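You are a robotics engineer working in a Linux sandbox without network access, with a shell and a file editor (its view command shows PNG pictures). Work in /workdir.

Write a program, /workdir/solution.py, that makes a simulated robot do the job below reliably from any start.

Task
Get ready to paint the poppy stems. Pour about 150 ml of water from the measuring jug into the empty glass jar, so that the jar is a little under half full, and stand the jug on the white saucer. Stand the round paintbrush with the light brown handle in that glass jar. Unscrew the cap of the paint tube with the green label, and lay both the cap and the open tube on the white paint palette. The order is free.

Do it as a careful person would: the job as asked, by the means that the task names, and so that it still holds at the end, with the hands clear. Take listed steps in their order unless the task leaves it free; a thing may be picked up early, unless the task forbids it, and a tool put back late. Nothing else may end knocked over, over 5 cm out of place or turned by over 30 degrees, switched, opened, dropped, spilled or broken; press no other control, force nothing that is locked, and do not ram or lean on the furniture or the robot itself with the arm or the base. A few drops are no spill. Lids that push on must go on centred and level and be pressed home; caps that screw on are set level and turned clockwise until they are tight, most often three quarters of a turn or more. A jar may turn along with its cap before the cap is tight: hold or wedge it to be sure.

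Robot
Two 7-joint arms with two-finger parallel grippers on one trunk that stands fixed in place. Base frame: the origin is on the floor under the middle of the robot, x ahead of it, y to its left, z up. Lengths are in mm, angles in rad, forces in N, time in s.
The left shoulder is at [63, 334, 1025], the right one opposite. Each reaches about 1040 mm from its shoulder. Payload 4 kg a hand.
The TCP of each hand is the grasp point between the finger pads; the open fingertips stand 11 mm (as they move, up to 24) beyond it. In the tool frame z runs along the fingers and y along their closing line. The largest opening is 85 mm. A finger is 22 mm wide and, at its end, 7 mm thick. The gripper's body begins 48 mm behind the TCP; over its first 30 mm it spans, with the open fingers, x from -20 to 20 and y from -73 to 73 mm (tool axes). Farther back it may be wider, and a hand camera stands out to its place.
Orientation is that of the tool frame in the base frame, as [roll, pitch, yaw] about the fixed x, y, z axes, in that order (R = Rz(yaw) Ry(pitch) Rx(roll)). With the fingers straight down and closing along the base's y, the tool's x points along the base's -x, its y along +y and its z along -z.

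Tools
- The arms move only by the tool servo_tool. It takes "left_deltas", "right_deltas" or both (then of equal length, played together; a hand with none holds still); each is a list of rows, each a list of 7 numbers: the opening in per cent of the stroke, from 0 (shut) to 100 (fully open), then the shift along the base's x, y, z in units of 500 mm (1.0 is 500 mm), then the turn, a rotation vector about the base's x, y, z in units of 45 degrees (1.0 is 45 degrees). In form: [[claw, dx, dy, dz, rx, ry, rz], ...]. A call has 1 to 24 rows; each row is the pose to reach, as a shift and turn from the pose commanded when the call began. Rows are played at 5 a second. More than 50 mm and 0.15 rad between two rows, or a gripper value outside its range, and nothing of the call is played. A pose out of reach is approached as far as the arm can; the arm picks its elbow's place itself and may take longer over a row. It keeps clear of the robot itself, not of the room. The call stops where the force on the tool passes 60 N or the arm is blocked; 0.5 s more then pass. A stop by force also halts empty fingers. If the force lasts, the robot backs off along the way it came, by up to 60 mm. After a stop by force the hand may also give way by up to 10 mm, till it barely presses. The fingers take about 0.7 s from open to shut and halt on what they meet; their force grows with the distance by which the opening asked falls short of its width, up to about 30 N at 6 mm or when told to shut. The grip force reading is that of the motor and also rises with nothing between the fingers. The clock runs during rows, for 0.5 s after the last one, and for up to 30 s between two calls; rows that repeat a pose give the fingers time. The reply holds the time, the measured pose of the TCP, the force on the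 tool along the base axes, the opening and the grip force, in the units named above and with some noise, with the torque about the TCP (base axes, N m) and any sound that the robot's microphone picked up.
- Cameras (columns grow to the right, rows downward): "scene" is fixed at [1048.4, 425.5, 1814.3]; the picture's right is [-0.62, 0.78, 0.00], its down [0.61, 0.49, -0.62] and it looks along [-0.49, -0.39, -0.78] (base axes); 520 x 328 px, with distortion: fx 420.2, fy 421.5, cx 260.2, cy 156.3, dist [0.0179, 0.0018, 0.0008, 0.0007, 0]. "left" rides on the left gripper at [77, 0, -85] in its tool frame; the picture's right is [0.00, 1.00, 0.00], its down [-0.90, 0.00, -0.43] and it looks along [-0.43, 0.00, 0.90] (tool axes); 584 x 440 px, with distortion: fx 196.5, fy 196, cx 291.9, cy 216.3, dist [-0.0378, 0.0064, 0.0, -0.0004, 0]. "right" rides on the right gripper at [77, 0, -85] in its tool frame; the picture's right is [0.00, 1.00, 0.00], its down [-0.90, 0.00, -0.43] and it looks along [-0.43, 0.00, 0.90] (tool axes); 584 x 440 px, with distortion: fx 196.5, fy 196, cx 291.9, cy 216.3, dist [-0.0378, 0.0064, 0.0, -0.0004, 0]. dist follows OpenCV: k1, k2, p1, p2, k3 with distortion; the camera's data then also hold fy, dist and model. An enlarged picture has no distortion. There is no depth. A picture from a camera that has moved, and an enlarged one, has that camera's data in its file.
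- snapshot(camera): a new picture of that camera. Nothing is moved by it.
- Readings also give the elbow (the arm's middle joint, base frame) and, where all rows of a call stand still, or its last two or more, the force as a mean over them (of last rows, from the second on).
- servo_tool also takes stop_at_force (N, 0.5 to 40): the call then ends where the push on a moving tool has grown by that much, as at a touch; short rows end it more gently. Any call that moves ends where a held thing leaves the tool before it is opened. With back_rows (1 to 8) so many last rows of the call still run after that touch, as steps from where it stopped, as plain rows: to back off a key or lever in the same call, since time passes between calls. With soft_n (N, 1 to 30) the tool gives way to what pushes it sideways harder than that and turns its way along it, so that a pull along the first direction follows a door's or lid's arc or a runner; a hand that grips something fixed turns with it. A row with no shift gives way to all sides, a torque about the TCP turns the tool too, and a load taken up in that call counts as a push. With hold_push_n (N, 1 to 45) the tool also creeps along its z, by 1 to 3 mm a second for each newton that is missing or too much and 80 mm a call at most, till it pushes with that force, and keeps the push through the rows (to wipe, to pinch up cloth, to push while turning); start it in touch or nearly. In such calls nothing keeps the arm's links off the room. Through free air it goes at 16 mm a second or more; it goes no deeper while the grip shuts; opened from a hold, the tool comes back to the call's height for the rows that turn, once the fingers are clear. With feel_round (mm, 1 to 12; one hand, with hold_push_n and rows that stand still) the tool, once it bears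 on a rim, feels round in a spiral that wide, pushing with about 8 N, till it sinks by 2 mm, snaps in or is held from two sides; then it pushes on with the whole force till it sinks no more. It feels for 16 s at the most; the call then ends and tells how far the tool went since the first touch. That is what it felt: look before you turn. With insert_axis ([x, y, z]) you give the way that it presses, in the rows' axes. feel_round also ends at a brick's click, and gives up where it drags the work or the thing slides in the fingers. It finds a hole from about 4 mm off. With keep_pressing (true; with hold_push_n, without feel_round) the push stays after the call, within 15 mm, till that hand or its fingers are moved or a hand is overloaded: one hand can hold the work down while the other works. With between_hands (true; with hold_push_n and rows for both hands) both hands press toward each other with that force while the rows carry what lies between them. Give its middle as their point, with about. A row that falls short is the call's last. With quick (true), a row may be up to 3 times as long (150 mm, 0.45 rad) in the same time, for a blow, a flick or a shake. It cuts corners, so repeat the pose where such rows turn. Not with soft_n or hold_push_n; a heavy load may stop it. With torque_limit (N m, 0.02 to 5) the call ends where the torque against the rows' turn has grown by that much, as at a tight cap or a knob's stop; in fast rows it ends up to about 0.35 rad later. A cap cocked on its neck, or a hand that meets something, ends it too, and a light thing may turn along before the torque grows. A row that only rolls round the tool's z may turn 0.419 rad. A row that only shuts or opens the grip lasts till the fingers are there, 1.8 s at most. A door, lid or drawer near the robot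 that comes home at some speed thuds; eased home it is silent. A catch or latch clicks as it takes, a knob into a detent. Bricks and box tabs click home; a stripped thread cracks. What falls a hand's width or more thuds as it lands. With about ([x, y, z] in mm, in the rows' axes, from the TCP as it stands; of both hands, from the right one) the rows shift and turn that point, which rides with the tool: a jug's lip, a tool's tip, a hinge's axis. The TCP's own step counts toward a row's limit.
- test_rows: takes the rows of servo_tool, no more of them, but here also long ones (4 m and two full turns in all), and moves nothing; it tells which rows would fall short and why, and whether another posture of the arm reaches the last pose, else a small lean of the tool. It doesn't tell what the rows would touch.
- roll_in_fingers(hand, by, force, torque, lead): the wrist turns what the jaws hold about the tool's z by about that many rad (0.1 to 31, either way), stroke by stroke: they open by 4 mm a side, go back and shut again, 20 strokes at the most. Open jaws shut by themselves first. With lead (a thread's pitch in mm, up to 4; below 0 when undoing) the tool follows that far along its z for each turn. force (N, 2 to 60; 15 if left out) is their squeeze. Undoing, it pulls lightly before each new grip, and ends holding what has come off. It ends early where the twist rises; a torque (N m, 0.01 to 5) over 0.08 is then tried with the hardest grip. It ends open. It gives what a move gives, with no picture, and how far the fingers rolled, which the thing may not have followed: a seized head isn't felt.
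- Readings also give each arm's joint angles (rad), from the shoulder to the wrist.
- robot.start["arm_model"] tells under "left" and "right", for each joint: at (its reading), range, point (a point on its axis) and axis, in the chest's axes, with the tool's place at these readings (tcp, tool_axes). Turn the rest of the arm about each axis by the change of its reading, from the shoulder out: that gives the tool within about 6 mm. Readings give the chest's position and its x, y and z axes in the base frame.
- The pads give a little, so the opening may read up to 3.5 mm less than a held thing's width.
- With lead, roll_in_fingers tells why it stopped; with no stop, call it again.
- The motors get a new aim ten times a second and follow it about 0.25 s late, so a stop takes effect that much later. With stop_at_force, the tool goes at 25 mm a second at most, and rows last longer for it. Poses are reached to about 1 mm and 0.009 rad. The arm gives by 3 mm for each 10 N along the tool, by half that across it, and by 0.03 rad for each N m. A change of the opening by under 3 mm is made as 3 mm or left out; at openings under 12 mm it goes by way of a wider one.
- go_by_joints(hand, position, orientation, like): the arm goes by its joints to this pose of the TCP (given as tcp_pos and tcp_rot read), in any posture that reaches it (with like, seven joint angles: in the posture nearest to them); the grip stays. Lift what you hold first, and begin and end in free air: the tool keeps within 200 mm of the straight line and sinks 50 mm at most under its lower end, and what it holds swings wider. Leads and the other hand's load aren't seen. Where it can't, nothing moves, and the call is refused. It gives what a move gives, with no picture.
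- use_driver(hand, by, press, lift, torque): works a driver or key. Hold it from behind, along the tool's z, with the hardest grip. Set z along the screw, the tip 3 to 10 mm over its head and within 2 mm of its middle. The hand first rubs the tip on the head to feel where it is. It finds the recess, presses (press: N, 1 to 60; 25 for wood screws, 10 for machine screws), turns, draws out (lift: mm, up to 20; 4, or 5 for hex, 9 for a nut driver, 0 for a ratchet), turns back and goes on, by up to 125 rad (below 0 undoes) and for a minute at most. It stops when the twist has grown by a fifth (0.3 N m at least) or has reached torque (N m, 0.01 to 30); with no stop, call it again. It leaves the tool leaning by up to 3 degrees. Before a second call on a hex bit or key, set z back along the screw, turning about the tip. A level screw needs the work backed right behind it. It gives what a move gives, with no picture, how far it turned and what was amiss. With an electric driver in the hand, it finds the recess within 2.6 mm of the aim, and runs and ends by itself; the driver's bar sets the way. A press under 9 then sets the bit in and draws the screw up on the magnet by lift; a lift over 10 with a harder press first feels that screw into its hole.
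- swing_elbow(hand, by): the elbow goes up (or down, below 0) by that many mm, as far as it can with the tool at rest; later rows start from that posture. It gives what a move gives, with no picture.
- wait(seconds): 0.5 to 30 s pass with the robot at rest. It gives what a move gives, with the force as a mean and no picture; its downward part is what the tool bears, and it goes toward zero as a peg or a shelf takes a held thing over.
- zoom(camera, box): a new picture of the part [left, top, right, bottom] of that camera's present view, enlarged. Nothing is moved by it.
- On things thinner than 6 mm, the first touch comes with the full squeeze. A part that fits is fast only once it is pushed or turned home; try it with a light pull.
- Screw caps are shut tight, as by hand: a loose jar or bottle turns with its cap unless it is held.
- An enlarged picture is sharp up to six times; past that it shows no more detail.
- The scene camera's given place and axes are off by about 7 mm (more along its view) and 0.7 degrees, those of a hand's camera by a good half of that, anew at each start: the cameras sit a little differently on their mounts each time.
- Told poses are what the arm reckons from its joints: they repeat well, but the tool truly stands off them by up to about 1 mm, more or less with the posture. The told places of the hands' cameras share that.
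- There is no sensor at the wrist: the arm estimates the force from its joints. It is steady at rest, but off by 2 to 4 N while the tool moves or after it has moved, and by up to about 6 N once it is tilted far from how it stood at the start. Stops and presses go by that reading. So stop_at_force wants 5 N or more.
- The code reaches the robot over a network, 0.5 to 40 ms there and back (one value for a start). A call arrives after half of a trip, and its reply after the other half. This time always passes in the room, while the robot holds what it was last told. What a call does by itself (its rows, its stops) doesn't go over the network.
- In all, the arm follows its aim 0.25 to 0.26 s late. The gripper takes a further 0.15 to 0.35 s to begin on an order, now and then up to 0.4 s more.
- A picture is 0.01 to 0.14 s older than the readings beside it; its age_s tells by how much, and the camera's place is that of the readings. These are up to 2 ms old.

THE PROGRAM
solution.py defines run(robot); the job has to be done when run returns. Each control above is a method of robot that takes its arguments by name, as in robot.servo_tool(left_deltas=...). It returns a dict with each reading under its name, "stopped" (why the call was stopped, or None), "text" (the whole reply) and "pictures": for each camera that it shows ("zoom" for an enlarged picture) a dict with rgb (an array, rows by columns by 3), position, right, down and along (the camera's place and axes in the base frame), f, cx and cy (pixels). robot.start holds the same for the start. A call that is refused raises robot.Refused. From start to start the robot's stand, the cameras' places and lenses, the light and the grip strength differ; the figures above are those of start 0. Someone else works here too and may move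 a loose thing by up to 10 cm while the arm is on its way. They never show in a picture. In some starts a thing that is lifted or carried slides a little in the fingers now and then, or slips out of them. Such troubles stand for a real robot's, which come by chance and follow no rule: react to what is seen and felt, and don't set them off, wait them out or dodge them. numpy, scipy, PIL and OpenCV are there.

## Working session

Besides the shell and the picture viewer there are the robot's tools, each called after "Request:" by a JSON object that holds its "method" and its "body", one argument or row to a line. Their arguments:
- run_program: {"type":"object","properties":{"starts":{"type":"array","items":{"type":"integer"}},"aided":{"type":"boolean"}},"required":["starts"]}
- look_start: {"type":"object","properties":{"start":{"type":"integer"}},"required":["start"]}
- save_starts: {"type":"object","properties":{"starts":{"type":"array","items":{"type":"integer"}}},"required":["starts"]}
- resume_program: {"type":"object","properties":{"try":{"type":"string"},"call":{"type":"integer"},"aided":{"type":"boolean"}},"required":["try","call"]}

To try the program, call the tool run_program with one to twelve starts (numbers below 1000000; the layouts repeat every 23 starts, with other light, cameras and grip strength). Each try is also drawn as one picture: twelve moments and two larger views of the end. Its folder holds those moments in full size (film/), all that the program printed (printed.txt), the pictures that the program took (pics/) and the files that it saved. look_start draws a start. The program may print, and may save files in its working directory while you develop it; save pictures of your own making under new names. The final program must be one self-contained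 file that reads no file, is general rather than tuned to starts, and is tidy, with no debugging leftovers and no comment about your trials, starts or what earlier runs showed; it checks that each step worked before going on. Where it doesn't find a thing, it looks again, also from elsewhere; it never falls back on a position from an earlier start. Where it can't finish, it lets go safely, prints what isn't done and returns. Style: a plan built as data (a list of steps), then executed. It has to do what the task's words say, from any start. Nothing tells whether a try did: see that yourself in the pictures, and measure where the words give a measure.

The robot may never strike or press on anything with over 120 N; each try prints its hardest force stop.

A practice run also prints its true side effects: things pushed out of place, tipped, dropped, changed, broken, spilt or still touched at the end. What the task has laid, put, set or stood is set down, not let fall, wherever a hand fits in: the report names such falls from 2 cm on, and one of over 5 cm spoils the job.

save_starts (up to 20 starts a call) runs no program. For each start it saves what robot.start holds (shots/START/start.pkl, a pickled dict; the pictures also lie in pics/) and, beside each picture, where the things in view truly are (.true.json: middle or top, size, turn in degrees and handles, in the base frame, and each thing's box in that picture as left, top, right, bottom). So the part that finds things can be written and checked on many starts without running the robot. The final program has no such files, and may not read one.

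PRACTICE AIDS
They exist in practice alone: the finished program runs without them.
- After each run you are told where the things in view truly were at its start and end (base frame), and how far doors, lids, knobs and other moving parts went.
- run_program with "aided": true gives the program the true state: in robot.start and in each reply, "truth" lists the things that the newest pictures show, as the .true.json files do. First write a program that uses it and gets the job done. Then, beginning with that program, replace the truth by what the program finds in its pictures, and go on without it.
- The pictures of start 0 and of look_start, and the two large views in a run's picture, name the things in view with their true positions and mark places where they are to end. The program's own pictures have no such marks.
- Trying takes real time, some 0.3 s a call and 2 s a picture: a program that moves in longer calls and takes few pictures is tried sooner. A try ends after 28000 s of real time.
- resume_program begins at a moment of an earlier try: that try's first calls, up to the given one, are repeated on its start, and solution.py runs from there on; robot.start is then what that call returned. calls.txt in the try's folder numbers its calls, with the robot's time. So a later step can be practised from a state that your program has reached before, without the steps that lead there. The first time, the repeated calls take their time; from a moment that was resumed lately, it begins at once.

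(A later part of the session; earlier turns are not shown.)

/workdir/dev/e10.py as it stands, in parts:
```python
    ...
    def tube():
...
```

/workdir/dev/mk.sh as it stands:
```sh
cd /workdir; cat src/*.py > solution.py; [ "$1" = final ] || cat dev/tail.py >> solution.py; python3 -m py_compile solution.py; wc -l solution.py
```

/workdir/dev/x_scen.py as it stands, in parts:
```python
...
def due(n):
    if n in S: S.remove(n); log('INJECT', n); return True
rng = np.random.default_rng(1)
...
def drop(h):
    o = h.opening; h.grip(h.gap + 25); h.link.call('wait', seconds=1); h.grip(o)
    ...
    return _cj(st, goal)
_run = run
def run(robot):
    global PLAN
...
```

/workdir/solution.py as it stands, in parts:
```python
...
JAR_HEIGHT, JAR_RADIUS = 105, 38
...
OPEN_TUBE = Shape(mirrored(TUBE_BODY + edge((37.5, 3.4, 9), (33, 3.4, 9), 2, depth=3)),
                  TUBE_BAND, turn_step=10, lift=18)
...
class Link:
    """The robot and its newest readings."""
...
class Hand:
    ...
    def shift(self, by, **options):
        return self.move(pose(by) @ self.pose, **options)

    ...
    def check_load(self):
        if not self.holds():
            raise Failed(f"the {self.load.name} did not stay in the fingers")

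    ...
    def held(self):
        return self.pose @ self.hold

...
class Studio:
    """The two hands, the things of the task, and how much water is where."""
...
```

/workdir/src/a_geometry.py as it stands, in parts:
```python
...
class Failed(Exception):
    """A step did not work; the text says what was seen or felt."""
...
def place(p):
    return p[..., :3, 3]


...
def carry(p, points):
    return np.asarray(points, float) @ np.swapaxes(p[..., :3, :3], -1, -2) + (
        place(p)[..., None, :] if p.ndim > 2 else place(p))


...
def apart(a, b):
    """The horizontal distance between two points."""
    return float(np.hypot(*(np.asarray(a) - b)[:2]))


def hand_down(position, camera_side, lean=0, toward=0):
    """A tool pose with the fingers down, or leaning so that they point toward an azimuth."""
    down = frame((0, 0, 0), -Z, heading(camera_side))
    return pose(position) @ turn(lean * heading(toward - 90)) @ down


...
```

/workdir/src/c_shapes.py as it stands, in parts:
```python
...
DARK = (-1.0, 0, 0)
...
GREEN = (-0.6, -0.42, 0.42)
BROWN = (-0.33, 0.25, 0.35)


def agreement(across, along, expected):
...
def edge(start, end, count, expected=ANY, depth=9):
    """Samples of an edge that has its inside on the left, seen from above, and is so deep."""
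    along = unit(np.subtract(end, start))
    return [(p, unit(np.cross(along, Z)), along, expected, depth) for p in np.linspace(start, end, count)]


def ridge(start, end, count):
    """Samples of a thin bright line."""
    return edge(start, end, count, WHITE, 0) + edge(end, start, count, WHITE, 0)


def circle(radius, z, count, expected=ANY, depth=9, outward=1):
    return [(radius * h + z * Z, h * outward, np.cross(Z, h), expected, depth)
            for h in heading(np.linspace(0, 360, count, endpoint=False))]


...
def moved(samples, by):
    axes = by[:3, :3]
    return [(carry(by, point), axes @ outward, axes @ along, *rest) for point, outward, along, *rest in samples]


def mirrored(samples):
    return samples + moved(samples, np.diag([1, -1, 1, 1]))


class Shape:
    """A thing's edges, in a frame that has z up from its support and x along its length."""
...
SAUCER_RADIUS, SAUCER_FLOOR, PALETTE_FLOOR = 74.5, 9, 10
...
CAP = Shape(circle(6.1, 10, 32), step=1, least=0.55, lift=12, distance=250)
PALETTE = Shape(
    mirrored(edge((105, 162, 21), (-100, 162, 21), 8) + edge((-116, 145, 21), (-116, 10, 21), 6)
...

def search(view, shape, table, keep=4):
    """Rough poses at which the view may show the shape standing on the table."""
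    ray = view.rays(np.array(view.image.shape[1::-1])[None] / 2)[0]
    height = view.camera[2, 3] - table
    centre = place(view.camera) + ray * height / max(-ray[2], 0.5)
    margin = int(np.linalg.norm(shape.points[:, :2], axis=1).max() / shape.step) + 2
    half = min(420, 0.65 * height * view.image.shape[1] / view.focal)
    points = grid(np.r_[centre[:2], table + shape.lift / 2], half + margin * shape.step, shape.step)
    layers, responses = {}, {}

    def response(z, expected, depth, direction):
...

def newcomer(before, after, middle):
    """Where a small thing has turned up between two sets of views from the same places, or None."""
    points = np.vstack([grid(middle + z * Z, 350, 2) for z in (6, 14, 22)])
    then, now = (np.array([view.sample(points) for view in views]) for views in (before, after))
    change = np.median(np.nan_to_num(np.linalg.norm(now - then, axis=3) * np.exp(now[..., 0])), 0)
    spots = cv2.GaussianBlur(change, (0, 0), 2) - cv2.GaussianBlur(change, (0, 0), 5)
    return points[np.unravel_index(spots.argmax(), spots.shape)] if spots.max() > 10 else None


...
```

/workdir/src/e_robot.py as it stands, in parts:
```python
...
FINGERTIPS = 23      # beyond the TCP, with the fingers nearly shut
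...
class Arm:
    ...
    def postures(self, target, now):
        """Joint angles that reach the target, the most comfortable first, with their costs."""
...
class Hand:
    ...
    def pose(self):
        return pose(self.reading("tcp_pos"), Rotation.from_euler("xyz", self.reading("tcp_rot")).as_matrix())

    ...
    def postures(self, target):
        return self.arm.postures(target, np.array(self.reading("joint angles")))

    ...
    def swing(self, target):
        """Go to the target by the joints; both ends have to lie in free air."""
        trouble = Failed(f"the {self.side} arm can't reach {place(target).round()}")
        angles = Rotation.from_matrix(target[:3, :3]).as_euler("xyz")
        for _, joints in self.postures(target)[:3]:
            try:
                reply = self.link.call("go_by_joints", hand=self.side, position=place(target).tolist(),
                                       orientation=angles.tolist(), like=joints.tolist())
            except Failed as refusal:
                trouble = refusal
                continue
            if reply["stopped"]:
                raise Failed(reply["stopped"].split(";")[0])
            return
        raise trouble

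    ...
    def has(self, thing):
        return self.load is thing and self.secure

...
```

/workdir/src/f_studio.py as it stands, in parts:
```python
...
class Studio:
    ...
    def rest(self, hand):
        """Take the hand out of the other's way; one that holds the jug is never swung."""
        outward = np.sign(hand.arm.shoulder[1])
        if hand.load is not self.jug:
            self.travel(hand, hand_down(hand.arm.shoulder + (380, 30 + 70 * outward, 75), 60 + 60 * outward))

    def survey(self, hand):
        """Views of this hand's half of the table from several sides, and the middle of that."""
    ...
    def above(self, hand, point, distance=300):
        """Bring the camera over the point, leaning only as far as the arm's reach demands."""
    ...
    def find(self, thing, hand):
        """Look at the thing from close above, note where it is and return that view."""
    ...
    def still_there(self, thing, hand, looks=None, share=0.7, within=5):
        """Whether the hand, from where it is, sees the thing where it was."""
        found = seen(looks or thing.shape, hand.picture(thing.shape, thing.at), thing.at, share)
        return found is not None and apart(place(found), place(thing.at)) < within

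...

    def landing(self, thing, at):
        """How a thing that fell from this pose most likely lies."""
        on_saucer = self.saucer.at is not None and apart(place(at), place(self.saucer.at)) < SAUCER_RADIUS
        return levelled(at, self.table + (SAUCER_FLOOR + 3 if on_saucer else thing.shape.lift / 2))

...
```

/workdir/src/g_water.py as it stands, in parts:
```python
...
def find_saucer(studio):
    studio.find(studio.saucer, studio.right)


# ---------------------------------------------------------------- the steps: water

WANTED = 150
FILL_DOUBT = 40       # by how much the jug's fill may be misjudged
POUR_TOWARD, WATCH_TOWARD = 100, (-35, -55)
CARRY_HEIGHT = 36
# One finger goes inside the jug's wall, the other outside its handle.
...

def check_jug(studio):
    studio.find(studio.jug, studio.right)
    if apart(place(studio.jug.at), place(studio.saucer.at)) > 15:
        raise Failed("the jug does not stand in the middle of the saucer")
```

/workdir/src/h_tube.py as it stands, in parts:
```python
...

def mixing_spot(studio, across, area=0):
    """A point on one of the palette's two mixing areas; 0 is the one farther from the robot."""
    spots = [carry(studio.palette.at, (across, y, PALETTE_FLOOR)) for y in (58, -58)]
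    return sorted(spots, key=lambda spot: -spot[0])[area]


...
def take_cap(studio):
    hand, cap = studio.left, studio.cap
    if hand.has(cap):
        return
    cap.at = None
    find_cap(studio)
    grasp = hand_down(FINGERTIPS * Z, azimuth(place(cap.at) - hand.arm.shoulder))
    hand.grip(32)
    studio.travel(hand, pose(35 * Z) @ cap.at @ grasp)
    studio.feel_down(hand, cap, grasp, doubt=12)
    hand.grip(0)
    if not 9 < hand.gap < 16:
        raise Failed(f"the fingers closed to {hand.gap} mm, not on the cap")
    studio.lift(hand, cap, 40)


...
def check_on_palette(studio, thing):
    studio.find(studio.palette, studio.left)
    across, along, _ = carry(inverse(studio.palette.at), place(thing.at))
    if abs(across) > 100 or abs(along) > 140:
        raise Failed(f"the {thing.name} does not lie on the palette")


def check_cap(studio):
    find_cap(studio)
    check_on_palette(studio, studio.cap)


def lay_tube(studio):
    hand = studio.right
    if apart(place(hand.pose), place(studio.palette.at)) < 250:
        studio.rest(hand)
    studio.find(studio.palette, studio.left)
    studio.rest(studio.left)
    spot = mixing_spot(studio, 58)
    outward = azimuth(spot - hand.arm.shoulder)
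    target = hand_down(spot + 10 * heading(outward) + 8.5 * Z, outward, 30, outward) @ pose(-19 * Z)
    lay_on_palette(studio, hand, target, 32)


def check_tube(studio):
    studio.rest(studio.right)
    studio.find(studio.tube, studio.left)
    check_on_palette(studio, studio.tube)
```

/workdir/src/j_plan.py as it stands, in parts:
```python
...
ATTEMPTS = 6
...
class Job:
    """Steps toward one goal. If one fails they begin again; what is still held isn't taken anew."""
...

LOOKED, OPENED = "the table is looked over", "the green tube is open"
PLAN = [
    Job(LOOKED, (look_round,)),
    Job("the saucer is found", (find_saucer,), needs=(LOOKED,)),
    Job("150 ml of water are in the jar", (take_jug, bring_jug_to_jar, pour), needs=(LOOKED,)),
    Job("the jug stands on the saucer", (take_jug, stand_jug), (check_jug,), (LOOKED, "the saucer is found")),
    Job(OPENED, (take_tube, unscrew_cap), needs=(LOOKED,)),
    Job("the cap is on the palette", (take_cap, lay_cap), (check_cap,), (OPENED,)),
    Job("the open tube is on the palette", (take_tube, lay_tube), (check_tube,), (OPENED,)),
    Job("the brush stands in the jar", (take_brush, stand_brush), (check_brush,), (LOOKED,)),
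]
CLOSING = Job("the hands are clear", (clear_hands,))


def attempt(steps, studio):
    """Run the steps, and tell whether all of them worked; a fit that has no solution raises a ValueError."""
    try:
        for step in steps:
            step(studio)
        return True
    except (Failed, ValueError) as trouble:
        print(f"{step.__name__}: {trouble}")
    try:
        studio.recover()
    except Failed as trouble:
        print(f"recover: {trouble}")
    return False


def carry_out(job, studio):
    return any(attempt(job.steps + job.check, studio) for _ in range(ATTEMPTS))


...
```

```bash
cd /workdir && python3 - <<'EOF'
import re
def sub(f,a,b):
    s=open(f).read(); assert s.count(a)==1,(f,a,s.count(a)); open(f,'w').write(s.replace(a,b))
c='src/c_shapes.py'
s=open(c).read()
a=s[s.index('PALETTE = Shape('):s.index('\n\ndef search(')]
sub(c,a,'''PALETTE_RIM = mirrored(edge((111, 10, 21), (111, 150, 21), 5) + edge((105, 162, 21), (-100, 162, 21), 8)
                       + edge((-116, 145, 21), (-116, 10, 21), 6))
PALETTE_PAINTS = {WARM: [(-41, 138, 8), (-9, 138, 6.5), (29, 138, 6.5), (55, 137, 10.5), (91, 137, 8)],
                  DARK: [(-41, -136, 6), (-10, -133, 9), (24, -142, 5.5), (59, -138, 5), (94, -141, 9)]}
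PALETTE = Shape(sum((moved(circle(radius, 13, 6, colour), pose((x, y, 0)))
                     for colour, dabs in PALETTE_PAINTS.items() for x, y, radius in dabs), PALETTE_RIM),
                step=3, turn_step=2, least=0.35, distance=410)
''')
sub(c,'BROWN = (-0.33, 0.25, 0.35)\n','BROWN = (-0.33, 0.25, 0.35)\nWARM = (-0.7, 0.7, 1.1)\n')
a=s[s.index('def ridge('):s.index('def circle(')]
sub(c,a,'')
sub(c,'''def newcomer(before, after, middle):
    """Where a small thing has turned up between two sets of views from the same places, or None."""''',
'''def newcomer(before, after, middle, known):
    """Where a small thing other than the known one has turned up between two surveys, or None."""''')
sub(c,'''    return points[np.unravel_index(spots.argmax(), spots.shape)] if spots.max() > 10 else None''',
'''    spots[np.linalg.norm((points - known)[..., :2], axis=2) < 55] = 0
    return points[np.unravel_index(spots.argmax(), spots.shape)] if spots.max() > 7 else None''')
sub('src/e_robot.py','self.postures(target)[:3]','self.postures(target)')
sub('src/f_studio.py','''    def landing(self, thing, at):''','''    def check_let_go(self, thing):
        if thing in (self.left.load, self.right.load):
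            raise Failed(f"the {thing.name} is still held")

    def landing(self, thing, at):''')
g='src/g_water.py'
sub(g,'''    studio.find(studio.saucer, studio.right)


#''','''    studio.find(studio.saucer, studio.right)


def find_palette(studio):
    studio.rest(studio.right)
    studio.find(studio.palette, studio.left)


#''')
sub(g,'''def check_jug(studio):
''','''def check_jug(studio):
    studio.check_let_go(studio.jug)
''')
h='src/h_tube.py'
s=open(h).read()
sub(h,s[s.index('def mixing_spot('):s.index('    grasp = hand_down(FINGERTIPS * Z')],'''def mixing_spot(studio, across):
    """A point on that one of the palette's two mixing areas which is farther from the robot."""
    return max((carry(studio.palette.at, (across, y, PALETTE_FLOOR)) for y in (58, -58)), key=lambda spot: spot[0])


def find_cap(studio):
    """A cap that is not where it was let go may lie any way up; it is told by being new on the table."""
    point = newcomer(studio.first_views[studio.left], *studio.survey(studio.left), place(studio.tube.at))
    if point is None:
        raise Failed("the cap was not found")
    studio.cap.at = pose(np.r_[point[:2], studio.table + 7])


def take_cap(studio):
    hand, cap = studio.left, studio.cap
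    if hand.has(cap):
        return
    find_cap(studio)
''')
sub(h,'''def check_cap(studio):
    find_cap(studio)
    check_on_palette(studio, studio.cap)
''','''def check_cap(studio):
    hand, cap = studio.left, studio.cap
    studio.check_let_go(cap)
    studio.above(hand, place(cap.at), CAP.distance)
    if not studio.still_there(cap, hand, share=1, within=8):
        find_cap(studio)
    check_on_palette(studio, cap)
''')
sub(h,'''    spot = mixing_spot(studio, 58)
''','''    spot = max(mixing_spot(studio, 58), mixing_spot(studio, -25), key=lambda p: apart(p, place(studio.cap.at)))
''')
sub(h,'''def check_tube(studio):
''','''def check_tube(studio):
    studio.check_let_go(studio.tube)
''')
sub('src/i_brush.py','''    hand = studio.right
    studio.rest(studio.left)
    studio.find(studio.jar, hand)
    view =''','''    hand = studio.right
    studio.check_let_go(studio.brush)
    studio.rest(studio.left)
    studio.find(studio.jar, hand)
    view =''')
j='src/j_plan.py'
s=open(j).read()
sub(j,s[s.index('LOOKED, OPENED'):s.index('CLOSING =')],'''LOOKED, OPENED = "the table is looked over", "the green tube is open"
SAUCER_FOUND, PALETTE_FOUND = "the saucer is found", "the palette is found"
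PLAN = [
    Job(LOOKED, (look_round,)),
    Job(SAUCER_FOUND, (find_saucer,), needs=(LOOKED,)),
    Job("150 ml of water are in the jar", (take_jug, bring_jug_to_jar, pour), needs=(LOOKED,)),
    Job("the jug stands on the saucer", (take_jug, stand_jug), (check_jug,), (SAUCER_FOUND,)),
    Job(PALETTE_FOUND, (find_palette,), needs=(LOOKED,)),
    Job(OPENED, (take_tube, unscrew_cap), needs=(PALETTE_FOUND,)),
    Job("the cap is on the palette", (take_cap, lay_cap), (check_cap,), (OPENED,)),
    Job("the open tube is on the palette", (take_tube, lay_tube), (check_tube,), (OPENED,)),
    Job("the brush stands in the jar", (take_brush, stand_brush), (check_brush,), (LOOKED,)),
]
''')
sub(j,'''    """Run the steps, and tell whether all of them worked; a fit that has no solution raises a ValueError."""''',
'''    """Run the steps, and tell whether all of them worked. No trouble ends the program while it holds a thing."""''')
sub(j,'except (Failed, ValueError) as trouble:','except Exception as trouble:')
sub(j,'''    return any(attempt(job.steps + job.check, studio) for _ in range(ATTEMPTS))
''','''    """Try the job till it works; a thing that fell and can't be taken up again may already lie well."""
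    for failures in range(ATTEMPTS):
        if attempt(job.steps + job.check, studio) or (failures and job.check and attempt(job.check, studio)):
            return True
    return False
''')
EOF
bash dev/mk.sh final; python3 dev/undef.py; cat dev/tail.py; cat dev/scen.py
```

```text
1404 solution.py
undefined []
unused ['run', '_', '__init__']
long []

# ---- dev hooks
import pickle, time
LOG = open('log.txt', 'w')
def log(*a):
    print(*[np.round(x, 2).tolist() if isinstance(x, (np.ndarray, float, np.floating)) else x for x in a], file=LOG, flush=True)
_print = print
def print(*a, **k):
    _print(*a, **k)
    if not k: log('PRINT', *a)
DEV = dict(step='', n=0, known={}, st=None, thing=None)
NAMES = {'measuring jug': ('jug', 180, 15.5), 'glass jar': ('jar', 0, 0), 'saucer': ('saucer', 0, 0), 'sap green paint tube': ('tube', 90, 0), 'round paintbrush': ('brush', -90, 0), 'paint palette': ('palette', 0, 0)}
NAMES['tube cap'] = ('cap', 0, 0)
THINGS = 'jug jar saucer tube cap brush palette'.split()
_call = Link.call
def call(self, name, **k):
    try: o = _call(self, name, **k)
    except Failed as e: log('REFUSED', name, str(e)[:150]); raise
    st = DEV['st']
    for t in o.get('truth') or []:
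        n = t['name']
        if n == 'tube cap' and t['centre'][0] > 700 and abs(t['centre'][1] - 110) < 110: continue
        if n not in NAMES and 'cap' not in n and 'slat' not in n and 'brush' not in n:
            old = DEV.setdefault('others', {}).get(n); DEV['others'][n] = t
            if old and np.linalg.norm(np.subtract(t['centre'], old['centre'])) > 12: log('MOVED other', self.readings['t'], n, old['centre'], t['centre'])
        if n in NAMES:
            old = DEV['known'].get(n); held = [h for h in (st.left, st.right) if h.load is getattr(st, NAMES[n][0])]
            if held:
                p = held[0].pose; loc = carry(inverse(p), t['centre'])
                if np.linalg.norm(loc - DEV.get('in' + n, 999)) > 2.5: log('  inhand', self.readings['t'], n[-5:], loc.round(), 'z', t['centre'][2], t['yaw'], t['tilt'], 'gap', held[0].gap, held[0].squeeze); DEV['in' + n] = loc
            elif old and (n != 'tube cap' or st.cap.at is not None) and np.linalg.norm(np.subtract(t['centre'], old['centre'])) > 3: log('MOVED', self.readings['t'], n, old['centre'], old['yaw'], '->', t['centre'], t['yaw'], t['tilt'], 'tcp', place(st.left.pose).round(), place(st.right.pose).round())
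            DEV['known'][n] = t
    if name == 'zoom': DEV['pic'] = dict(o['pictures']['zoom'], truth=o.get('truth'))
    if name == 'roll_in_fingers': log('  roll', o['text'][-90:].replace('\n', '|'), 'gaps', st.left.gap, st.right.gap, st.right.squeeze)
    elif o.get('stopped'): log('  stop', o['t'], o['stopped'][8:60], place(st.left.pose if 'left_deltas' in k else st.right.pose))
    for t in o.get('truth') or []:
        if 'blob' in t['name'] or 'drop' in t['name']: log('BLOB', t['name'], t['centre'])
    for key in o:
        if 'sound' in key and o[key]: log('  SOUND', o.get('t'), o[key])
    if name == 'go_by_joints': log('jump', k['hand'], o['t'], np.array(k['position']).round(), np.array(o[k['hand'] + '_joint angles']), np.array(o[k['hand'] + '_elbow']).round())
    return o
Link.call = call
_look = Hand.look
def look(self, *a, **k):
    v = _look(self, *a, **k); DEV['n'] += 1; st = DEV['st']
    v.name = f"{DEV['n']:03d}_{DEV['step']}_{self.side[0]}"
    pickle.dump(dict(DEV['pic'], tcp=self.pose, err=self.mount_error, table=st.table, at={n: getattr(st, n).at for n in THINGS}, hands={h.side: (h.pose, h.hold, h.gap) for h in (st.left, st.right)}, known=DEV['known']), open(v.name + '.pkl', 'wb'))
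    return v
Hand.look = look
_grip = Hand.grip
def grip(self, w):
    _grip(self, w)
    if self.squeeze > 1: log('  grip', self.side, float(w), self.gap, self.squeeze)
Hand.grip = grip
for _n in ('find', 'still_there'):
    def _mk(f):
        def g(self, thing, *a, **k):
            DEV['thing'] = thing; return f(self, thing, *a, **k)
        return g
    setattr(Studio, _n, _mk(getattr(Studio, _n)))
_seen = seen
def seen(shape, view, guess, *a, **k):
    ok = _seen(shape, view, guess, *a, **k); found = ok if ok is not None else _seen(shape, view, guess, -9); e = ''
    for n, (s, dy, off) in NAMES.items():
        if getattr(DEV['st'], s) is DEV['thing'] and n in DEV['known']:
            t = DEV['known'][n]; d = inverse(pose([*t['centre'][:2], 750]) @ turn([0, 0, t['yaw'] + dy]) @ pose([off, 0, 0])) @ found
            e = f"err {place(d).round(1)} {yaw(d) * (shape.turn_step < 360):.1f}"
    log('  see', view.name, DEV['thing'].name, ok is not None, shape.score(view, found), 'shift', round(apart(place(found), place(guess)), 1), e); return ok
_init = Studio.__init__
def init(self, robot):
    DEV['st'] = self; _init(self, robot)
Studio.__init__ = init
def wrap(f):
    def g(st):
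        DEV['step'] = f.__name__; log(f.__name__, st.link.readings['t'], 'cpu', round(time.process_time()))
        try: return f(st)
        except Failed as e: raise
    g.__name__ = f.__name__
    return g
PLAN = [Job(j.goal, tuple(map(wrap, j.steps)), tuple(map(wrap, j.check)), j.needs) for j in PLAN]
_jl = jar_level
def jar_level(view, *a):
    r = _jl(view, *a); log('  level', view.name, r, jar_volume(r or 0)); return r

_servo = Hand.servo
def servo(self, *a, **k):
    r = _servo(self, *a, **k)
    if 'dips' in k: log('  pinch', k['dips'][0], self.gap, self.squeeze)
    return r
Hand.servo = servo

_follow = Hand.follow
def follow(self, s, *a, **k):
    old = self.held; e = ''
    try: _follow(self, s, *a, **k)
    finally:
        found = self.held if self.load else old
        for n, (a, dy, off) in NAMES.items():
            if getattr(DEV['st'], a) is self.load and n in DEV['known']:
                mid = dict(jug=(-15.5, 0, 72.3), tube=(0, 0, 7.3), brush=(0, 0, 3.5)).get(a, (0, 0, 5))
                e = f"err {(carry(found, mid) - DEV['known'][n]['centre']).round(1)} was {(carry(old, mid) - DEV['known'][n]['centre']).round(1)} tilt {np.degrees(np.arccos(min(1, found[2, 2]))):.1f}/{DEV['known'][n]['tilt']}"
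        log('  follow', s[0][0].name, np.array([sh.score(v, found) for v, sh in s]), np.array([sh.score(v, old) for v, sh in s]), 'tcp', place(inverse(self.hold)).round(), e)
Hand.follow = follow
_score = Shape.score
def score(self, view, at):
    r = _score(self, view, at)
    if DEV['step'] == 'check_brush' and self is BRUSH: log('  brush', r, place(at))
    return r
Shape.score = score
# usage: scen.py start:scenario,scenario ...   (appends fault injection to solution.py)
import sys,pickle,subprocess
subprocess.run(['bash','/workdir/dev/mk.sh'])
M={}
for a in sys.argv[1:]:
    s,sc=a.split(':'); st=pickle.load(open(f'/workdir/shots/{s}/start.pkl','rb')); M[tuple(st['right_tcp_pos'])]=sc.split(',')
open('/workdir/solution.py','a').write('\nSCEN=%r\n'%M+open('/workdir/dev/x_scen.py').read())
```

```bash
cd /workdir && python3 - <<'EOF'
s=open('dev/x_scen.py').read()
s=s.replace('_run = run\n','''GAIN = {}
_c4 = Link.call
def c4(self, name, **k):
    o = _c4(self, name, **k)
    if name == 'zoom' and ('bright' in S or 'dark' in S):
        p = o['pictures']['zoom']; side = k['camera']
        want = 95 if 'dark' in S else 285 if side == 'left' else 262
        g = GAIN.setdefault(side, want / np.percentile(p['rgb'].mean(2), 75))
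        p['rgb'] = (p['rgb'] * g + (g < 1) * rng.normal(0, 1.5, p['rgb'].shape)).clip(0, 255).astype(np.uint8)
        DEV['pic']['rgb'] = p['rgb']
    return o
Link.call = c4
_sd = Studio.set_down
def sd(self, hand, *a):
    if hand.load is self.cap and due('drop_cap_pal'):
        hand.shift(np.r_[(place(self.palette.at) - place(hand.pose))[:2] * [0.75, 0.3], 15]); drop(hand)
    if hand.load is self.cap and due('drop_cap_mid'):
        hand.shift(np.array([0, -90, 25])); drop(hand)
    if hand.load is self.tube and self.tube.shape is OPEN_TUBE and due('drop_tube_pal'):
        hand.shift(20 * Z); drop(hand)
    return _sd(self, hand, *a)
Studio.set_down = sd
_sj = sees_jar
def sees_jar(st, hand):
    r = _sj(st, hand)
    if st.right.load is st.brush and st.right.held[2, 3] < st.table + JAR_HEIGHT + 90 and due('drop_brush_jar'):
        st.right.shift(-50 * Z); drop(st.right); st.right.check_load()
    return r
_run = run
''')
open('dev/x_scen.py','w').write(s)
EOF
python3 dev/scen.py 6:bright 7:bright 8:bright 9:bright 10:dark 11:nojug,drop_cap_pal,drop_tube_pal,drop_brush_jar 12:tubeonly,drop_cap_mid; python3 -m py_compile solution.py; cat dev/sm.sh
```

```text
1513 solution.py
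# summary of unusual things in the newest batch
n=${1:-$(ls /workdir/runs|tail -1|cut -c1-3)}
python3 - $n <<'PY'
import sys,glob,re
for d in sorted(glob.glob(f'/workdir/runs/{sys.argv[1]}_*')):
    L=[re.sub(r'\.0\b','',l.rstrip()) for l in open(d+'/log.txt')]
    lv=[l.split()[-1] for l in L if l.startswith('  level')]
    pin=[l.split()[-1] for l in L if l.startswith('  pinch')]
    print(d.split('_')[-1],'ml',' '.join(lv),'| pinch',' '.join(pin),'|',' '.join(l.split()[1] for l in L if l.startswith('  brush')))
    last={}
    for l in L:
        if l.startswith('  inhand'):
            m=re.match(r'  inhand \S+ (.{5}) \[(.*?)\]',l); p=[float(x) for x in m[2].split(',')]
            if m[1] in last and max(abs(a-b) for a,b in zip(p,last[m[1]]))>5.5: print('    ',l[:100],'from',last[m[1]])
            last[m[1]]=p
        elif re.match(r'MOVED|REFUSED|BLOB|  SOUND|PRINT',l) and 'All done' not in l and not (l.startswith('MOVED') and ('paintbrush' in l and ', 82' in l or 'tube cap' in l and ', 766]' in l)) or ' False ' in l: print('    ',l[:150])
PY
```

Request:
{"method": "run_program", "body": {
  "starts": [6,7,8,9,10,11,12],
  "aided": true
}}

```text
start 6: the program ran to its end; ended at 556 s after 219 calls; force stops 0; side effects: none; picture: runs/087_start6/film.png
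truly, at the start (base frame, mm): measuring jug middle [580.0, -295.0, 822.0], turned -90.0 degrees; glass jar middle [640.0, -160.0, 802.0], turned -90.0 degrees; saucer middle [780.0, -410.0, 760.0], turned -90.0 degrees; round paintbrush middle [578.0, -26.0, 769.0], turned 168.0 degrees; sap green paint tube middle [511.0, -143.0, 757.0], turned 1.0 degrees; paint palette middle [517.0, 366.0, 765.0], turned -84.0 degrees; poppy page middle [589.0, 69.0, 765.0], turned to -0.0 degrees (shut 0.0, open 160.0)
truly, at the end (base frame, mm): measuring jug middle [769.0, -401.0, 834.0], turned 136.0 degrees; glass jar middle [640.0, -160.0, 802.0], turned -90.0 degrees; saucer middle [779.0, -411.0, 760.0], turned -89.0 degrees; round paintbrush middle [644.0, -151.0, 825.0], turned -49.0 degrees; sap green paint tube middle [577.0, 306.0, 768.0], turned -40.0 degrees; paint palette middle [517.0, 366.0, 765.0], turned -84.0 degrees; tube cap middle [570.0, 405.0, 766.0], turned 89.0 degrees; palette lid middle [516.0, 362.0, 754.0], turned -84.0 degrees; pencil sketch middle [564.0, 641.0, 750.0], its own corners [[447.0, 780.0, 751.0], [472.0, 484.0, 750.0], [681.0, 502.0, 750.0], [656.0, 798.0, 750.0]], 100% lying open
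truly, parts that move: poppy page turns from 0 (shut) to 160 (open) degrees: -0 at the start, -0 to -0 on the way, -0 at the end; bamboo slats turns from 62 (shut) to 0 (open) degrees: 62.3 at the start, 62.3 to 62.3 on the way, 62.3 at the end; bamboo slats turns from 115 (shut) to 0 (open) degrees: 115.5 at the start, 115.5 to 115.5 on the way, 115.5 at the end; bamboo slats turns from 30 (shut) to 0 (open) degrees: -0 at the start, -0 to -0 on the way, -0 at the end; bamboo slats turns from 62 (shut) to 0 (open) degrees: 62.3 at the start, 62.3 to 62.3 on the way, 62.3 at the end; bamboo slats turns from 30 (shut) to 0 (open) degrees: 2.3 at the start, 2.3 to 2.3 on the way, 2.3 at the end; bamboo slats turns from 115 (shut) to 0 (open) degrees: 115.5 at the start, 115.5 to 115.5 on the way, 115.5 at the end; bamboo slats turns from 30 (shut) to 0 (open) degrees: 0 at the start, 0 to 0 on the way, 0 at the end
find_saucer: the saucer was not found
All done.

start 7: the program ran to its end; ended at 517 s after 206 calls; force stops 0; side effects: none; picture: runs/087_start7/film.png
truly, at the start (base frame, mm): measuring jug middle [530.0, -345.0, 822.0], turned -90.0 degrees; glass jar middle [590.0, -210.0, 802.0], turned -90.0 degrees; saucer middle [730.0, -460.0, 760.0], turned -90.0 degrees; round paintbrush middle [528.0, -76.0, 769.0], turned 168.0 degrees; sap green paint tube middle [461.0, -193.0, 757.0], turned 1.0 degrees; paint palette middle [467.0, 316.0, 765.0], turned -84.0 degrees; poppy page middle [539.0, 19.0, 765.0], turned to -0.0 degrees (shut 0.0, open 160.0); sketchbook middle [533.0, 30.0, 761.0], turned -61.0 degrees; violet paint tube middle [712.0, 125.0, 760.0], turned 6.0 degrees; brass hook middle [873.0, 122.0, 899.0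], turned to 80.0 degrees (shut 0.0, open 80.0); terracotta water pot middle [695.0, 230.0, 795.0], turned -90.0 degrees; mauve paint tube middle [748.0, 105.0, 767.0], turned -51.0 degrees; orange paint tube middle [737.0, 55.0, 754.0], turned -82.0 degrees; cobalt blue paint tube middle [739.0, 128.0, 765.0], turned -41.0 degrees; lemon yellow paint tube middle [752.0, 44.0, 757.0], turned -80.0 degrees; tube cap middle [460.0, -154.0, 759.0], turned 1.0 degrees
truly, at the end (base frame, mm): measuring jug middle [718.0, -450.0, 834.0], turned 135.0 degrees; glass jar middle [590.0, -210.0, 802.0], turned -90.0 degrees; saucer middle [729.0, -461.0, 760.0], turned -90.0 degrees; round paintbrush middle [593.0, -201.0, 825.0], turned -30.0 degrees; sap green paint tube middle [528.0, 257.0, 768.0], turned -39.0 degrees; paint palette middle [467.0, 316.0, 765.0], turned -84.0 degrees; tube cap middle [524.0, 354.0, 766.0], turned 90.0 degrees; palette lid middle [466.0, 312.0, 754.0], turned -84.0 degrees; pencil sketch middle [514.0, 591.0, 750.0], its own corners [[397.0, 730.0, 751.0], [422.0, 434.0, 750.0], [631.0, 452.0, 750.0], [606.0, 748.0, 750.0]], 100% lying open; poppy study card middle [700.0, -280.0, 750.0], turned -86.0 degrees
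truly, parts that move: poppy page turns from 0 (shut) to 160 (open) degrees: -0 at the start, -0 to -0 on the way, -0 at the end; brass hook turns from 0 (shut) to 80 (open) degrees: 80 at the start, 80 to 80 on the way, 80 at the end; bamboo slats turns from 115 (shut) to 0 (open) degrees: 115.5 at the start, 115.5 to 115.5 on the way, 115.5 at the end; bamboo slats turns from 62 (shut) to 0 (open) degrees: 62.3 at the start, 62.3 to 62.3 on the way, 62.3 at the end; bamboo slats turns from 30 (shut) to 0 (open) degrees: 2.3 at the start, 2.3 to 2.3 on the way, 2.3 at the end; bamboo slats turns from 62 (shut) to 0 (open) degrees: 62.3 at the start, 62.3 to 62.3 on the way, 62.3 at the end; bamboo slats turns from 30 (shut) to 0 (open) degrees: -0 at the start, -0 to -0 on the way, -0 at the end; bamboo slats turns from 115 (shut) to 0 (open) degrees: 115.5 at the start, 115.5 to 115.5 on the way, 115.5 at the end
All done.

start 8: the program ran to its end; ended at 1085 s after 416 calls; force stops 0; side effects: none; picture: runs/087_start8/film.png
truly, at the start (base frame, mm): measuring jug middle [530.0, -295.0, 822.0], turned -90.0 degrees; glass jar middle [590.0, -160.0, 802.0], turned -90.0 degrees; saucer middle [730.0, -410.0, 760.0], turned -90.0 degrees; round paintbrush middle [528.0, -26.0, 769.0], turned 168.0 degrees; sap green paint tube middle [461.0, -143.0, 757.0], turned 1.0 degrees; paint palette middle [467.0, 366.0, 765.0], turned -84.0 degrees; poppy page middle [539.0, 69.0, 765.0], turned to -0.0 degrees (shut 0.0, open 160.0); sketchbook middle [533.0, 80.0, 761.0], turned -61.0 degrees; tube cap middle [460.0, -104.0, 759.0], turned 1.0 degrees; palette lid middle [466.0, 362.0, 754.0], turned -84.0 degrees; terracotta water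 pot middle [695.0, 280.0, 795.0], turned -90.0 degrees; violet paint tube middle [712.0, 175.0, 760.0], turned 6.0 degrees; tube cap middle [709.0, 213.0, 762.0], turned 6.0 degrees; cobalt blue paint tube middle [739.0, 178.0, 765.0], turned -41.0 degrees; mauve paint tube middle [748.0, 155.0, 767.0], turned -51.0 degrees; orange paint tube middle [737.0, 105.0, 754.0], turned -82.0 degrees
truly, at the end (base frame, mm): measuring jug middle [717.0, -400.0, 834.0], turned 136.0 degrees; glass jar middle [590.0, -160.0, 802.0], turned -90.0 degrees; saucer middle [729.0, -410.0, 760.0], turned -90.0 degrees; round paintbrush middle [593.0, -151.0, 825.0], turned -46.0 degrees; sap green paint tube middle [527.0, 305.0, 768.0], turned -36.0 degrees; paint palette middle [467.0, 365.0, 765.0], turned -84.0 degrees; tube cap middle [530.0, 402.0, 766.0], turned 91.0 degrees; palette lid middle [466.0, 362.0, 754.0], turned -84.0 degrees; pencil sketch middle [514.0, 641.0, 750.0], its own corners [[397.0, 780.0, 751.0], [422.0, 484.0, 750.0], [631.0, 502.0, 750.0], [606.0, 798.0, 750.0]], 100% lying open; terracotta water pot middle [695.0, 280.0, 795.0], turned -90.0 degrees
truly, parts that move: poppy page turns from 0 (shut) to 160 (open) degrees: -0 at the start, -0 to -0 on the way, -0 at the end; bamboo slats turns from 62 (shut) to 0 (open) degrees: 62.3 at the start, 62.3 to 62.3 on the way, 62.3 at the end; bamboo slats turns from 115 (shut) to 0 (open) degrees: 115.5 at the start, 115.5 to 115.5 on the way, 115.5 at the end; bamboo slats turns from 30 (shut) to 0 (open) degrees: 2.3 at the start, 2.3 to 2.3 on the way, 2.3 at the end; bamboo slats turns from 30 (shut) to 0 (open) degrees: -0 at the start, -0 to -0 on the way, -0 at the end; bamboo slats turns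 from 30 (shut) to 0 (open) degrees: 0 at the start, 0 to 0 on the way, 0 at the end; bamboo slats turns from 34 (shut) to 0 (open) degrees: 33.7 at the start, 33.7 to 33.7 on the way, 33.7 at the end; brass hook turns from 0 (shut) to 80 (open) degrees: 80 at the start, 80 to 80 on the way, 80 at the end
check_cap: the cap does not lie on the palette
take_cap: the left arm can't reach [737.  82. 967.]
check_cap: the cap does not lie on the palette
take_cap: the fingers closed to 0.0 mm, not on the cap
take_cap: the fingers closed to 0.0 mm, not on the cap
check_cap: the cap does not lie on the palette
take_cap: the fingers closed to 0.0 mm, not on the cap
check_cap: the cap does not lie on the palette
take_cap: the fingers closed to 0.0 mm, not on the cap
check_cap: the cap does not lie on the palette
take_cap: the fingers closed to 0.0 mm, not on the cap
check_cap: the cap does not lie on the palette
take_cap: the fingers closed to 0.0 mm, not on the cap
check_cap: the cap does not lie on the palette
Not done: the cap is on the palette

start 9: the program ran to its end; ended at 507 s after 204 calls; force stops 0; side effects: none; picture: runs/087_start9/film.png
truly, at the start (base frame, mm): measuring jug middle [580.0, -295.0, 822.0], turned -90.0 degrees; glass jar middle [640.0, -160.0, 802.0], turned -90.0 degrees; saucer middle [780.0, -410.0, 760.0], turned -90.0 degrees; round paintbrush middle [578.0, -26.0, 769.0], turned 168.0 degrees; sap green paint tube middle [511.0, -143.0, 757.0], turned 1.0 degrees; paint palette middle [517.0, 366.0, 765.0], turned -84.0 degrees; poppy page middle [589.0, 69.0, 765.0], turned to -0.0 degrees (shut 0.0, open 160.0); sketchbook middle [583.0, 80.0, 761.0], turned -61.0 degrees; tube cap middle [510.0,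 -104.0, 759.0], turned 1.0 degrees; palette lid middle [516.0, 362.0, 754.0], turned -84.0 degrees
truly, at the end (base frame, mm): measuring jug middle [769.0, -402.0, 834.0], turned 135.0 degrees; glass jar middle [640.0, -160.0, 802.0], turned -90.0 degrees; saucer middle [780.0, -411.0, 760.0], turned -91.0 degrees; round paintbrush middle [643.0, -151.0, 825.0], turned -31.0 degrees; sap green paint tube middle [577.0, 305.0, 768.0], turned -39.0 degrees; paint palette middle [517.0, 366.0, 765.0], turned -84.0 degrees; palette lid middle [516.0, 362.0, 754.0], turned -84.0 degrees; tube cap middle [571.0, 402.0, 766.0], turned 91.0 degrees; pencil sketch middle [564.0, 641.0, 750.0], its own corners [[447.0, 780.0, 751.0], [472.0, 484.0, 750.0], [681.0, 502.0, 750.0], [656.0, 798.0, 750.0]], 100% lying open
truly, parts that move: poppy page turns from 0 (shut) to 160 (open) degrees: -0 at the start, -0 to -0 on the way, -0 at the end; bamboo slats turns from 115 (shut) to 0 (open) degrees: 115.5 at the start, 115.5 to 115.5 on the way, 115.5 at the end; bamboo slats turns from 62 (shut) to 0 (open) degrees: 62.3 at the start, 62.3 to 62.3 on the way, 62.3 at the end; bamboo slats turns from 30 (shut) to 0 (open) degrees: -0 at the start, -0 to -0 on the way, -0 at the end; bamboo slats turns from 115 (shut) to 0 (open) degrees: 115.5 at the start, 115.5 to 115.5 on the way, 115.5 at the end; bamboo slats turns from 30 (shut) to 0 (open) degrees: 2.3 at the start, 2.3 to 2.3 on the way, 2.3 at the end; bamboo slats turns from 30 (shut) to 0 (open) degrees: 0 at the start, 0 to 0 on the way, 0 at the end; bamboo slats turns from 34 (shut) to 0 (open) degrees: 33.7 at the start, 33.7 to 33.7 on the way, 33.7 at the end
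All done.

start 10: the program ran to its end; ended at 526 s after 213 calls; force stops 0; side effects: none; picture: runs/087_start10/film.png
truly, at the start (base frame, mm): measuring jug middle [530.0, -345.0, 822.0], turned -90.0 degrees; glass jar middle [590.0, -210.0, 802.0], turned -90.0 degrees; saucer middle [730.0, -460.0, 760.0], turned -90.0 degrees; round paintbrush middle [528.0, -76.0, 769.0], turned 168.0 degrees; sap green paint tube middle [461.0, -193.0, 757.0], turned 1.0 degrees; paint palette middle [467.0, 316.0, 765.0], turned -84.0 degrees; poppy page middle [539.0, 19.0, 765.0], turned to -0.0 degrees (shut 0.0, open 160.0); sketchbook middle [533.0, 30.0, 761.0], turned -61.0 degrees; palette lid middle [466.0, 312.0, 754.0], turned -84.0 degrees; terracotta water pot middle [695.0, 230.0, 795.0], turned -90.0 degrees; tube cap middle [460.0, -154.0, 759.0], turned 1.0 degrees
truly, at the end (base frame, mm): measuring jug middle [719.0, -449.0, 834.0], turned 135.0 degrees; glass jar middle [590.0, -210.0, 802.0], turned -90.0 degrees; saucer middle [729.0, -460.0, 760.0], turned -89.0 degrees; round paintbrush middle [594.0, -201.0, 825.0], turned -31.0 degrees; sap green paint tube middle [526.0, 252.0, 768.0], turned -38.0 degrees; paint palette middle [467.0, 315.0, 765.0], turned -84.0 degrees; tube cap middle [522.0, 350.0, 766.0], turned 90.0 degrees; palette lid middle [466.0, 312.0, 754.0], turned -84.0 degrees; pencil sketch middle [514.0, 591.0, 750.0], its own corners [[397.0, 730.0, 751.0], [422.0, 434.0, 750.0], [631.0, 452.0, 750.0], [606.0, 748.0, 750.0]], 100% lying open; poppy study card middle [700.0, -280.0, 750.0], turned -86.0 degrees
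truly, parts that move: poppy page turns from 0 (shut) to 160 (open) degrees: -0 at the start, -0 to -0 on the way, -0 at the end; bamboo slats turns from 115 (shut) to 0 (open) degrees: 115.5 at the start, 115.5 to 115.5 on the way, 115.5 at the end; bamboo slats turns from 62 (shut) to 0 (open) degrees: 62.3 at the start, 62.3 to 62.3 on the way, 62.3 at the end; bamboo slats turns from 30 (shut) to 0 (open) degrees: 2.3 at the start, 2.3 to 2.3 on the way, 2.3 at the end; bamboo slats turns from 62 (shut) to 0 (open) degrees: 62.3 at the start, 62.3 to 62.3 on the way, 62.3 at the end; bamboo slats turns from 30 (shut) to 0 (open) degrees: -0 at the start, -0 to -0 on the way, -0 at the end; bamboo slats turns from 30 (shut) to 0 (open) degrees: 0 at the start, 0 to 0 on the way, 0 at the end; bamboo slats turns from 34 (shut) to 0 (open) degrees: 33.7 at the start, 33.7 to 33.7 on the way, 33.7 at the end
All done.

start 11: the program ran to its end; ended at 1391 s after 508 calls; force stops 0; side effects: sap green paint tube was let fall 3 cm into its place; picture: runs/087_start11/film.png
truly, at the start (base frame, mm): measuring jug middle [530.0, -295.0, 822.0], turned -90.0 degrees; glass jar middle [590.0, -160.0, 802.0], turned -90.0 degrees; saucer middle [730.0, -410.0, 760.0], turned -90.0 degrees; round paintbrush middle [528.0, -26.0, 769.0], turned 168.0 degrees; sap green paint tube middle [461.0, -143.0, 757.0], turned 1.0 degrees; paint palette middle [467.0, 366.0, 765.0], turned -84.0 degrees; poppy page middle [539.0, 69.0, 765.0], turned to -0.0 degrees (shut 0.0, open 160.0); sketchbook middle [533.0, 80.0, 761.0], turned -61.0 degrees; tube cap middle [460.0, -104.0, 759.0], turned 1.0 degrees
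truly, at the end (base frame, mm): measuring jug middle [530.0, -295.0, 822.0], turned -90.0 degrees; glass jar middle [590.0, -160.0, 802.0], turned -90.0 degrees; saucer middle [730.0, -410.0, 760.0], turned -90.0 degrees; round paintbrush middle [598.0, -154.0, 825.0], turned -50.0 degrees; sap green paint tube middle [523.0, 336.0, 771.0], turned 53.0 degrees; paint palette middle [467.0, 366.0, 765.0], turned -84.0 degrees; tube cap middle [522.0, 403.0, 768.0], turned -167.0 degrees; palette lid middle [466.0, 362.0, 754.0], turned -84.0 degrees; pencil sketch middle [514.0, 641.0, 750.0], its own corners [[397.0, 780.0, 751.0], [422.0, 484.0, 750.0], [631.0, 502.0, 750.0], [606.0, 798.0, 750.0]], 100% lying open; terracotta water pot middle [695.0, 280.0, 795.0], turned -90.0 degrees
truly, parts that move: poppy page turns from 0 (shut) to 160 (open) degrees: -0 at the start, -0 to -0 on the way, -0 at the end; bamboo slats turns from 62 (shut) to 0 (open) degrees: 62.3 at the start, 62.3 to 62.3 on the way, 62.3 at the end; bamboo slats turns from 115 (shut) to 0 (open) degrees: 115.5 at the start, 115.5 to 115.5 on the way, 115.5 at the end; bamboo slats turns from 30 (shut) to 0 (open) degrees: 2.3 at the start, 2.3 to 2.3 on the way, 2.3 at the end; bamboo slats turns from 30 (shut) to 0 (open) degrees: -0 at the start, -0 to -0 on the way, -0 at the end; bamboo slats turns from 62 (shut) to 0 (open) degrees: 62.3 at the start, 62.3 to 62.3 on the way, 62.3 at the end; bamboo slats turns from 34 (shut) to 0 (open) degrees: 33.7 at the start, 33.7 to 33.7 on the way, 33.7 at the end; bamboo slats turns from 30 (shut) to 0 (open) degrees: 0 at the start, 0 to 0 on the way, 0 at the end
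lay_cap: the cap did not stay in the fingers
lay_tube: the paint tube did not stay in the fingers
take_tube: the paint tube was not found
check_tube: the paint tube was not found
take_tube: the paint tube was not found
check_tube: the paint tube was not found
take_tube: the paint tube was not found
check_tube: the paint tube was not found
take_tube: the paint tube was not found
check_tube: the paint tube was not found
take_tube: the paint tube was not found
check_tube: the paint tube was not found
stand_brush: the paintbrush did not stay in the fingers
take_brush: the paintbrush was not found
check_cap: the cap does not lie on the palette
take_cap: the fingers closed to 0.0 mm, not on the cap
take_cap: the fingers closed to 0.0 mm, not on the cap
check_cap: the cap does not lie on the palette
take_cap: the fingers closed to 0.0 mm, not on the cap
check_cap: the cap does not lie on the palette
take_cap: the fingers closed to 0.0 mm, not on the cap
check_cap: the cap does not lie on the palette
take_cap: the fingers closed to 0.0 mm, not on the cap
check_cap: the cap does not lie on the palette
take_cap: the fingers closed to 0.0 mm, not on the cap
check_cap: the cap does not lie on the palette
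Not done: the open tube is on the palette; the cap is on the palette

start 12: the program ran to its end; ended at 336 s after 104 calls; force stops 0; side effects: none; picture: runs/087_start12/film.png
truly, at the start (base frame, mm): measuring jug middle [530.0, -345.0, 822.0], turned -90.0 degrees; glass jar middle [590.0, -210.0, 802.0], turned -90.0 degrees; saucer middle [730.0, -460.0, 760.0], turned -90.0 degrees; round paintbrush middle [528.0, -76.0, 769.0], turned 168.0 degrees; sap green paint tube middle [461.0, -193.0, 757.0], turned 1.0 degrees; paint palette middle [467.0, 316.0, 765.0], turned -84.0 degrees; poppy page middle [539.0, 19.0, 765.0], turned to -0.0 degrees (shut 0.0, open 160.0); sketchbook middle [533.0, 30.0, 761.0], turned -61.0 degrees; tube cap middle [460.0, -154.0, 759.0], turned 1.0 degrees
truly, at the end (base frame, mm): measuring jug middle [530.0, -345.0, 822.0], turned -90.0 degrees; glass jar middle [590.0, -210.0, 802.0], turned -90.0 degrees; saucer middle [730.0, -460.0, 760.0], turned -90.0 degrees; round paintbrush middle [528.0, -76.0, 769.0], turned 168.0 degrees; sap green paint tube middle [461.0, -193.0, 757.0], turned 1.0 degrees; paint palette middle [467.0, 316.0, 765.0], turned -84.0 degrees; palette lid middle [466.0, 312.0, 754.0], turned -84.0 degrees; tube cap middle [486.0, 278.0, 766.0], turned 63.0 degrees; pencil sketch middle [514.0, 591.0, 750.0], its own corners [[397.0, 730.0, 751.0], [422.0, 434.0, 750.0], [631.0, 452.0, 750.0], [606.0, 748.0, 750.0]], 100% lying open; poppy study card middle [700.0, -280.0, 750.0], turned -86.0 degrees
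truly, parts that move: poppy page turns from 0 (shut) to 160 (open) degrees: -0 at the start, -0 to -0 on the way, -0 at the end; wooden paint box lid turns from 0 (shut) to 112 (open) degrees: 112 at the start, 112 to 112 on the way, 112 at the end; bamboo slats turns from 62 (shut) to 0 (open) degrees: 62.3 at the start, 62.3 to 62.3 on the way, 62.3 at the end; bamboo slats turns from 30 (shut) to 0 (open) degrees: 2.3 at the start, 2.3 to 2.3 on the way, 2.3 at the end; bamboo slats turns from 115 (shut) to 0 (open) degrees: 115.5 at the start, 115.5 to 115.5 on the way, 115.5 at the end
lay_cap: the cap did not stay in the fingers
take_cap: the fingers closed to 0.0 mm, not on the cap
All done.
```

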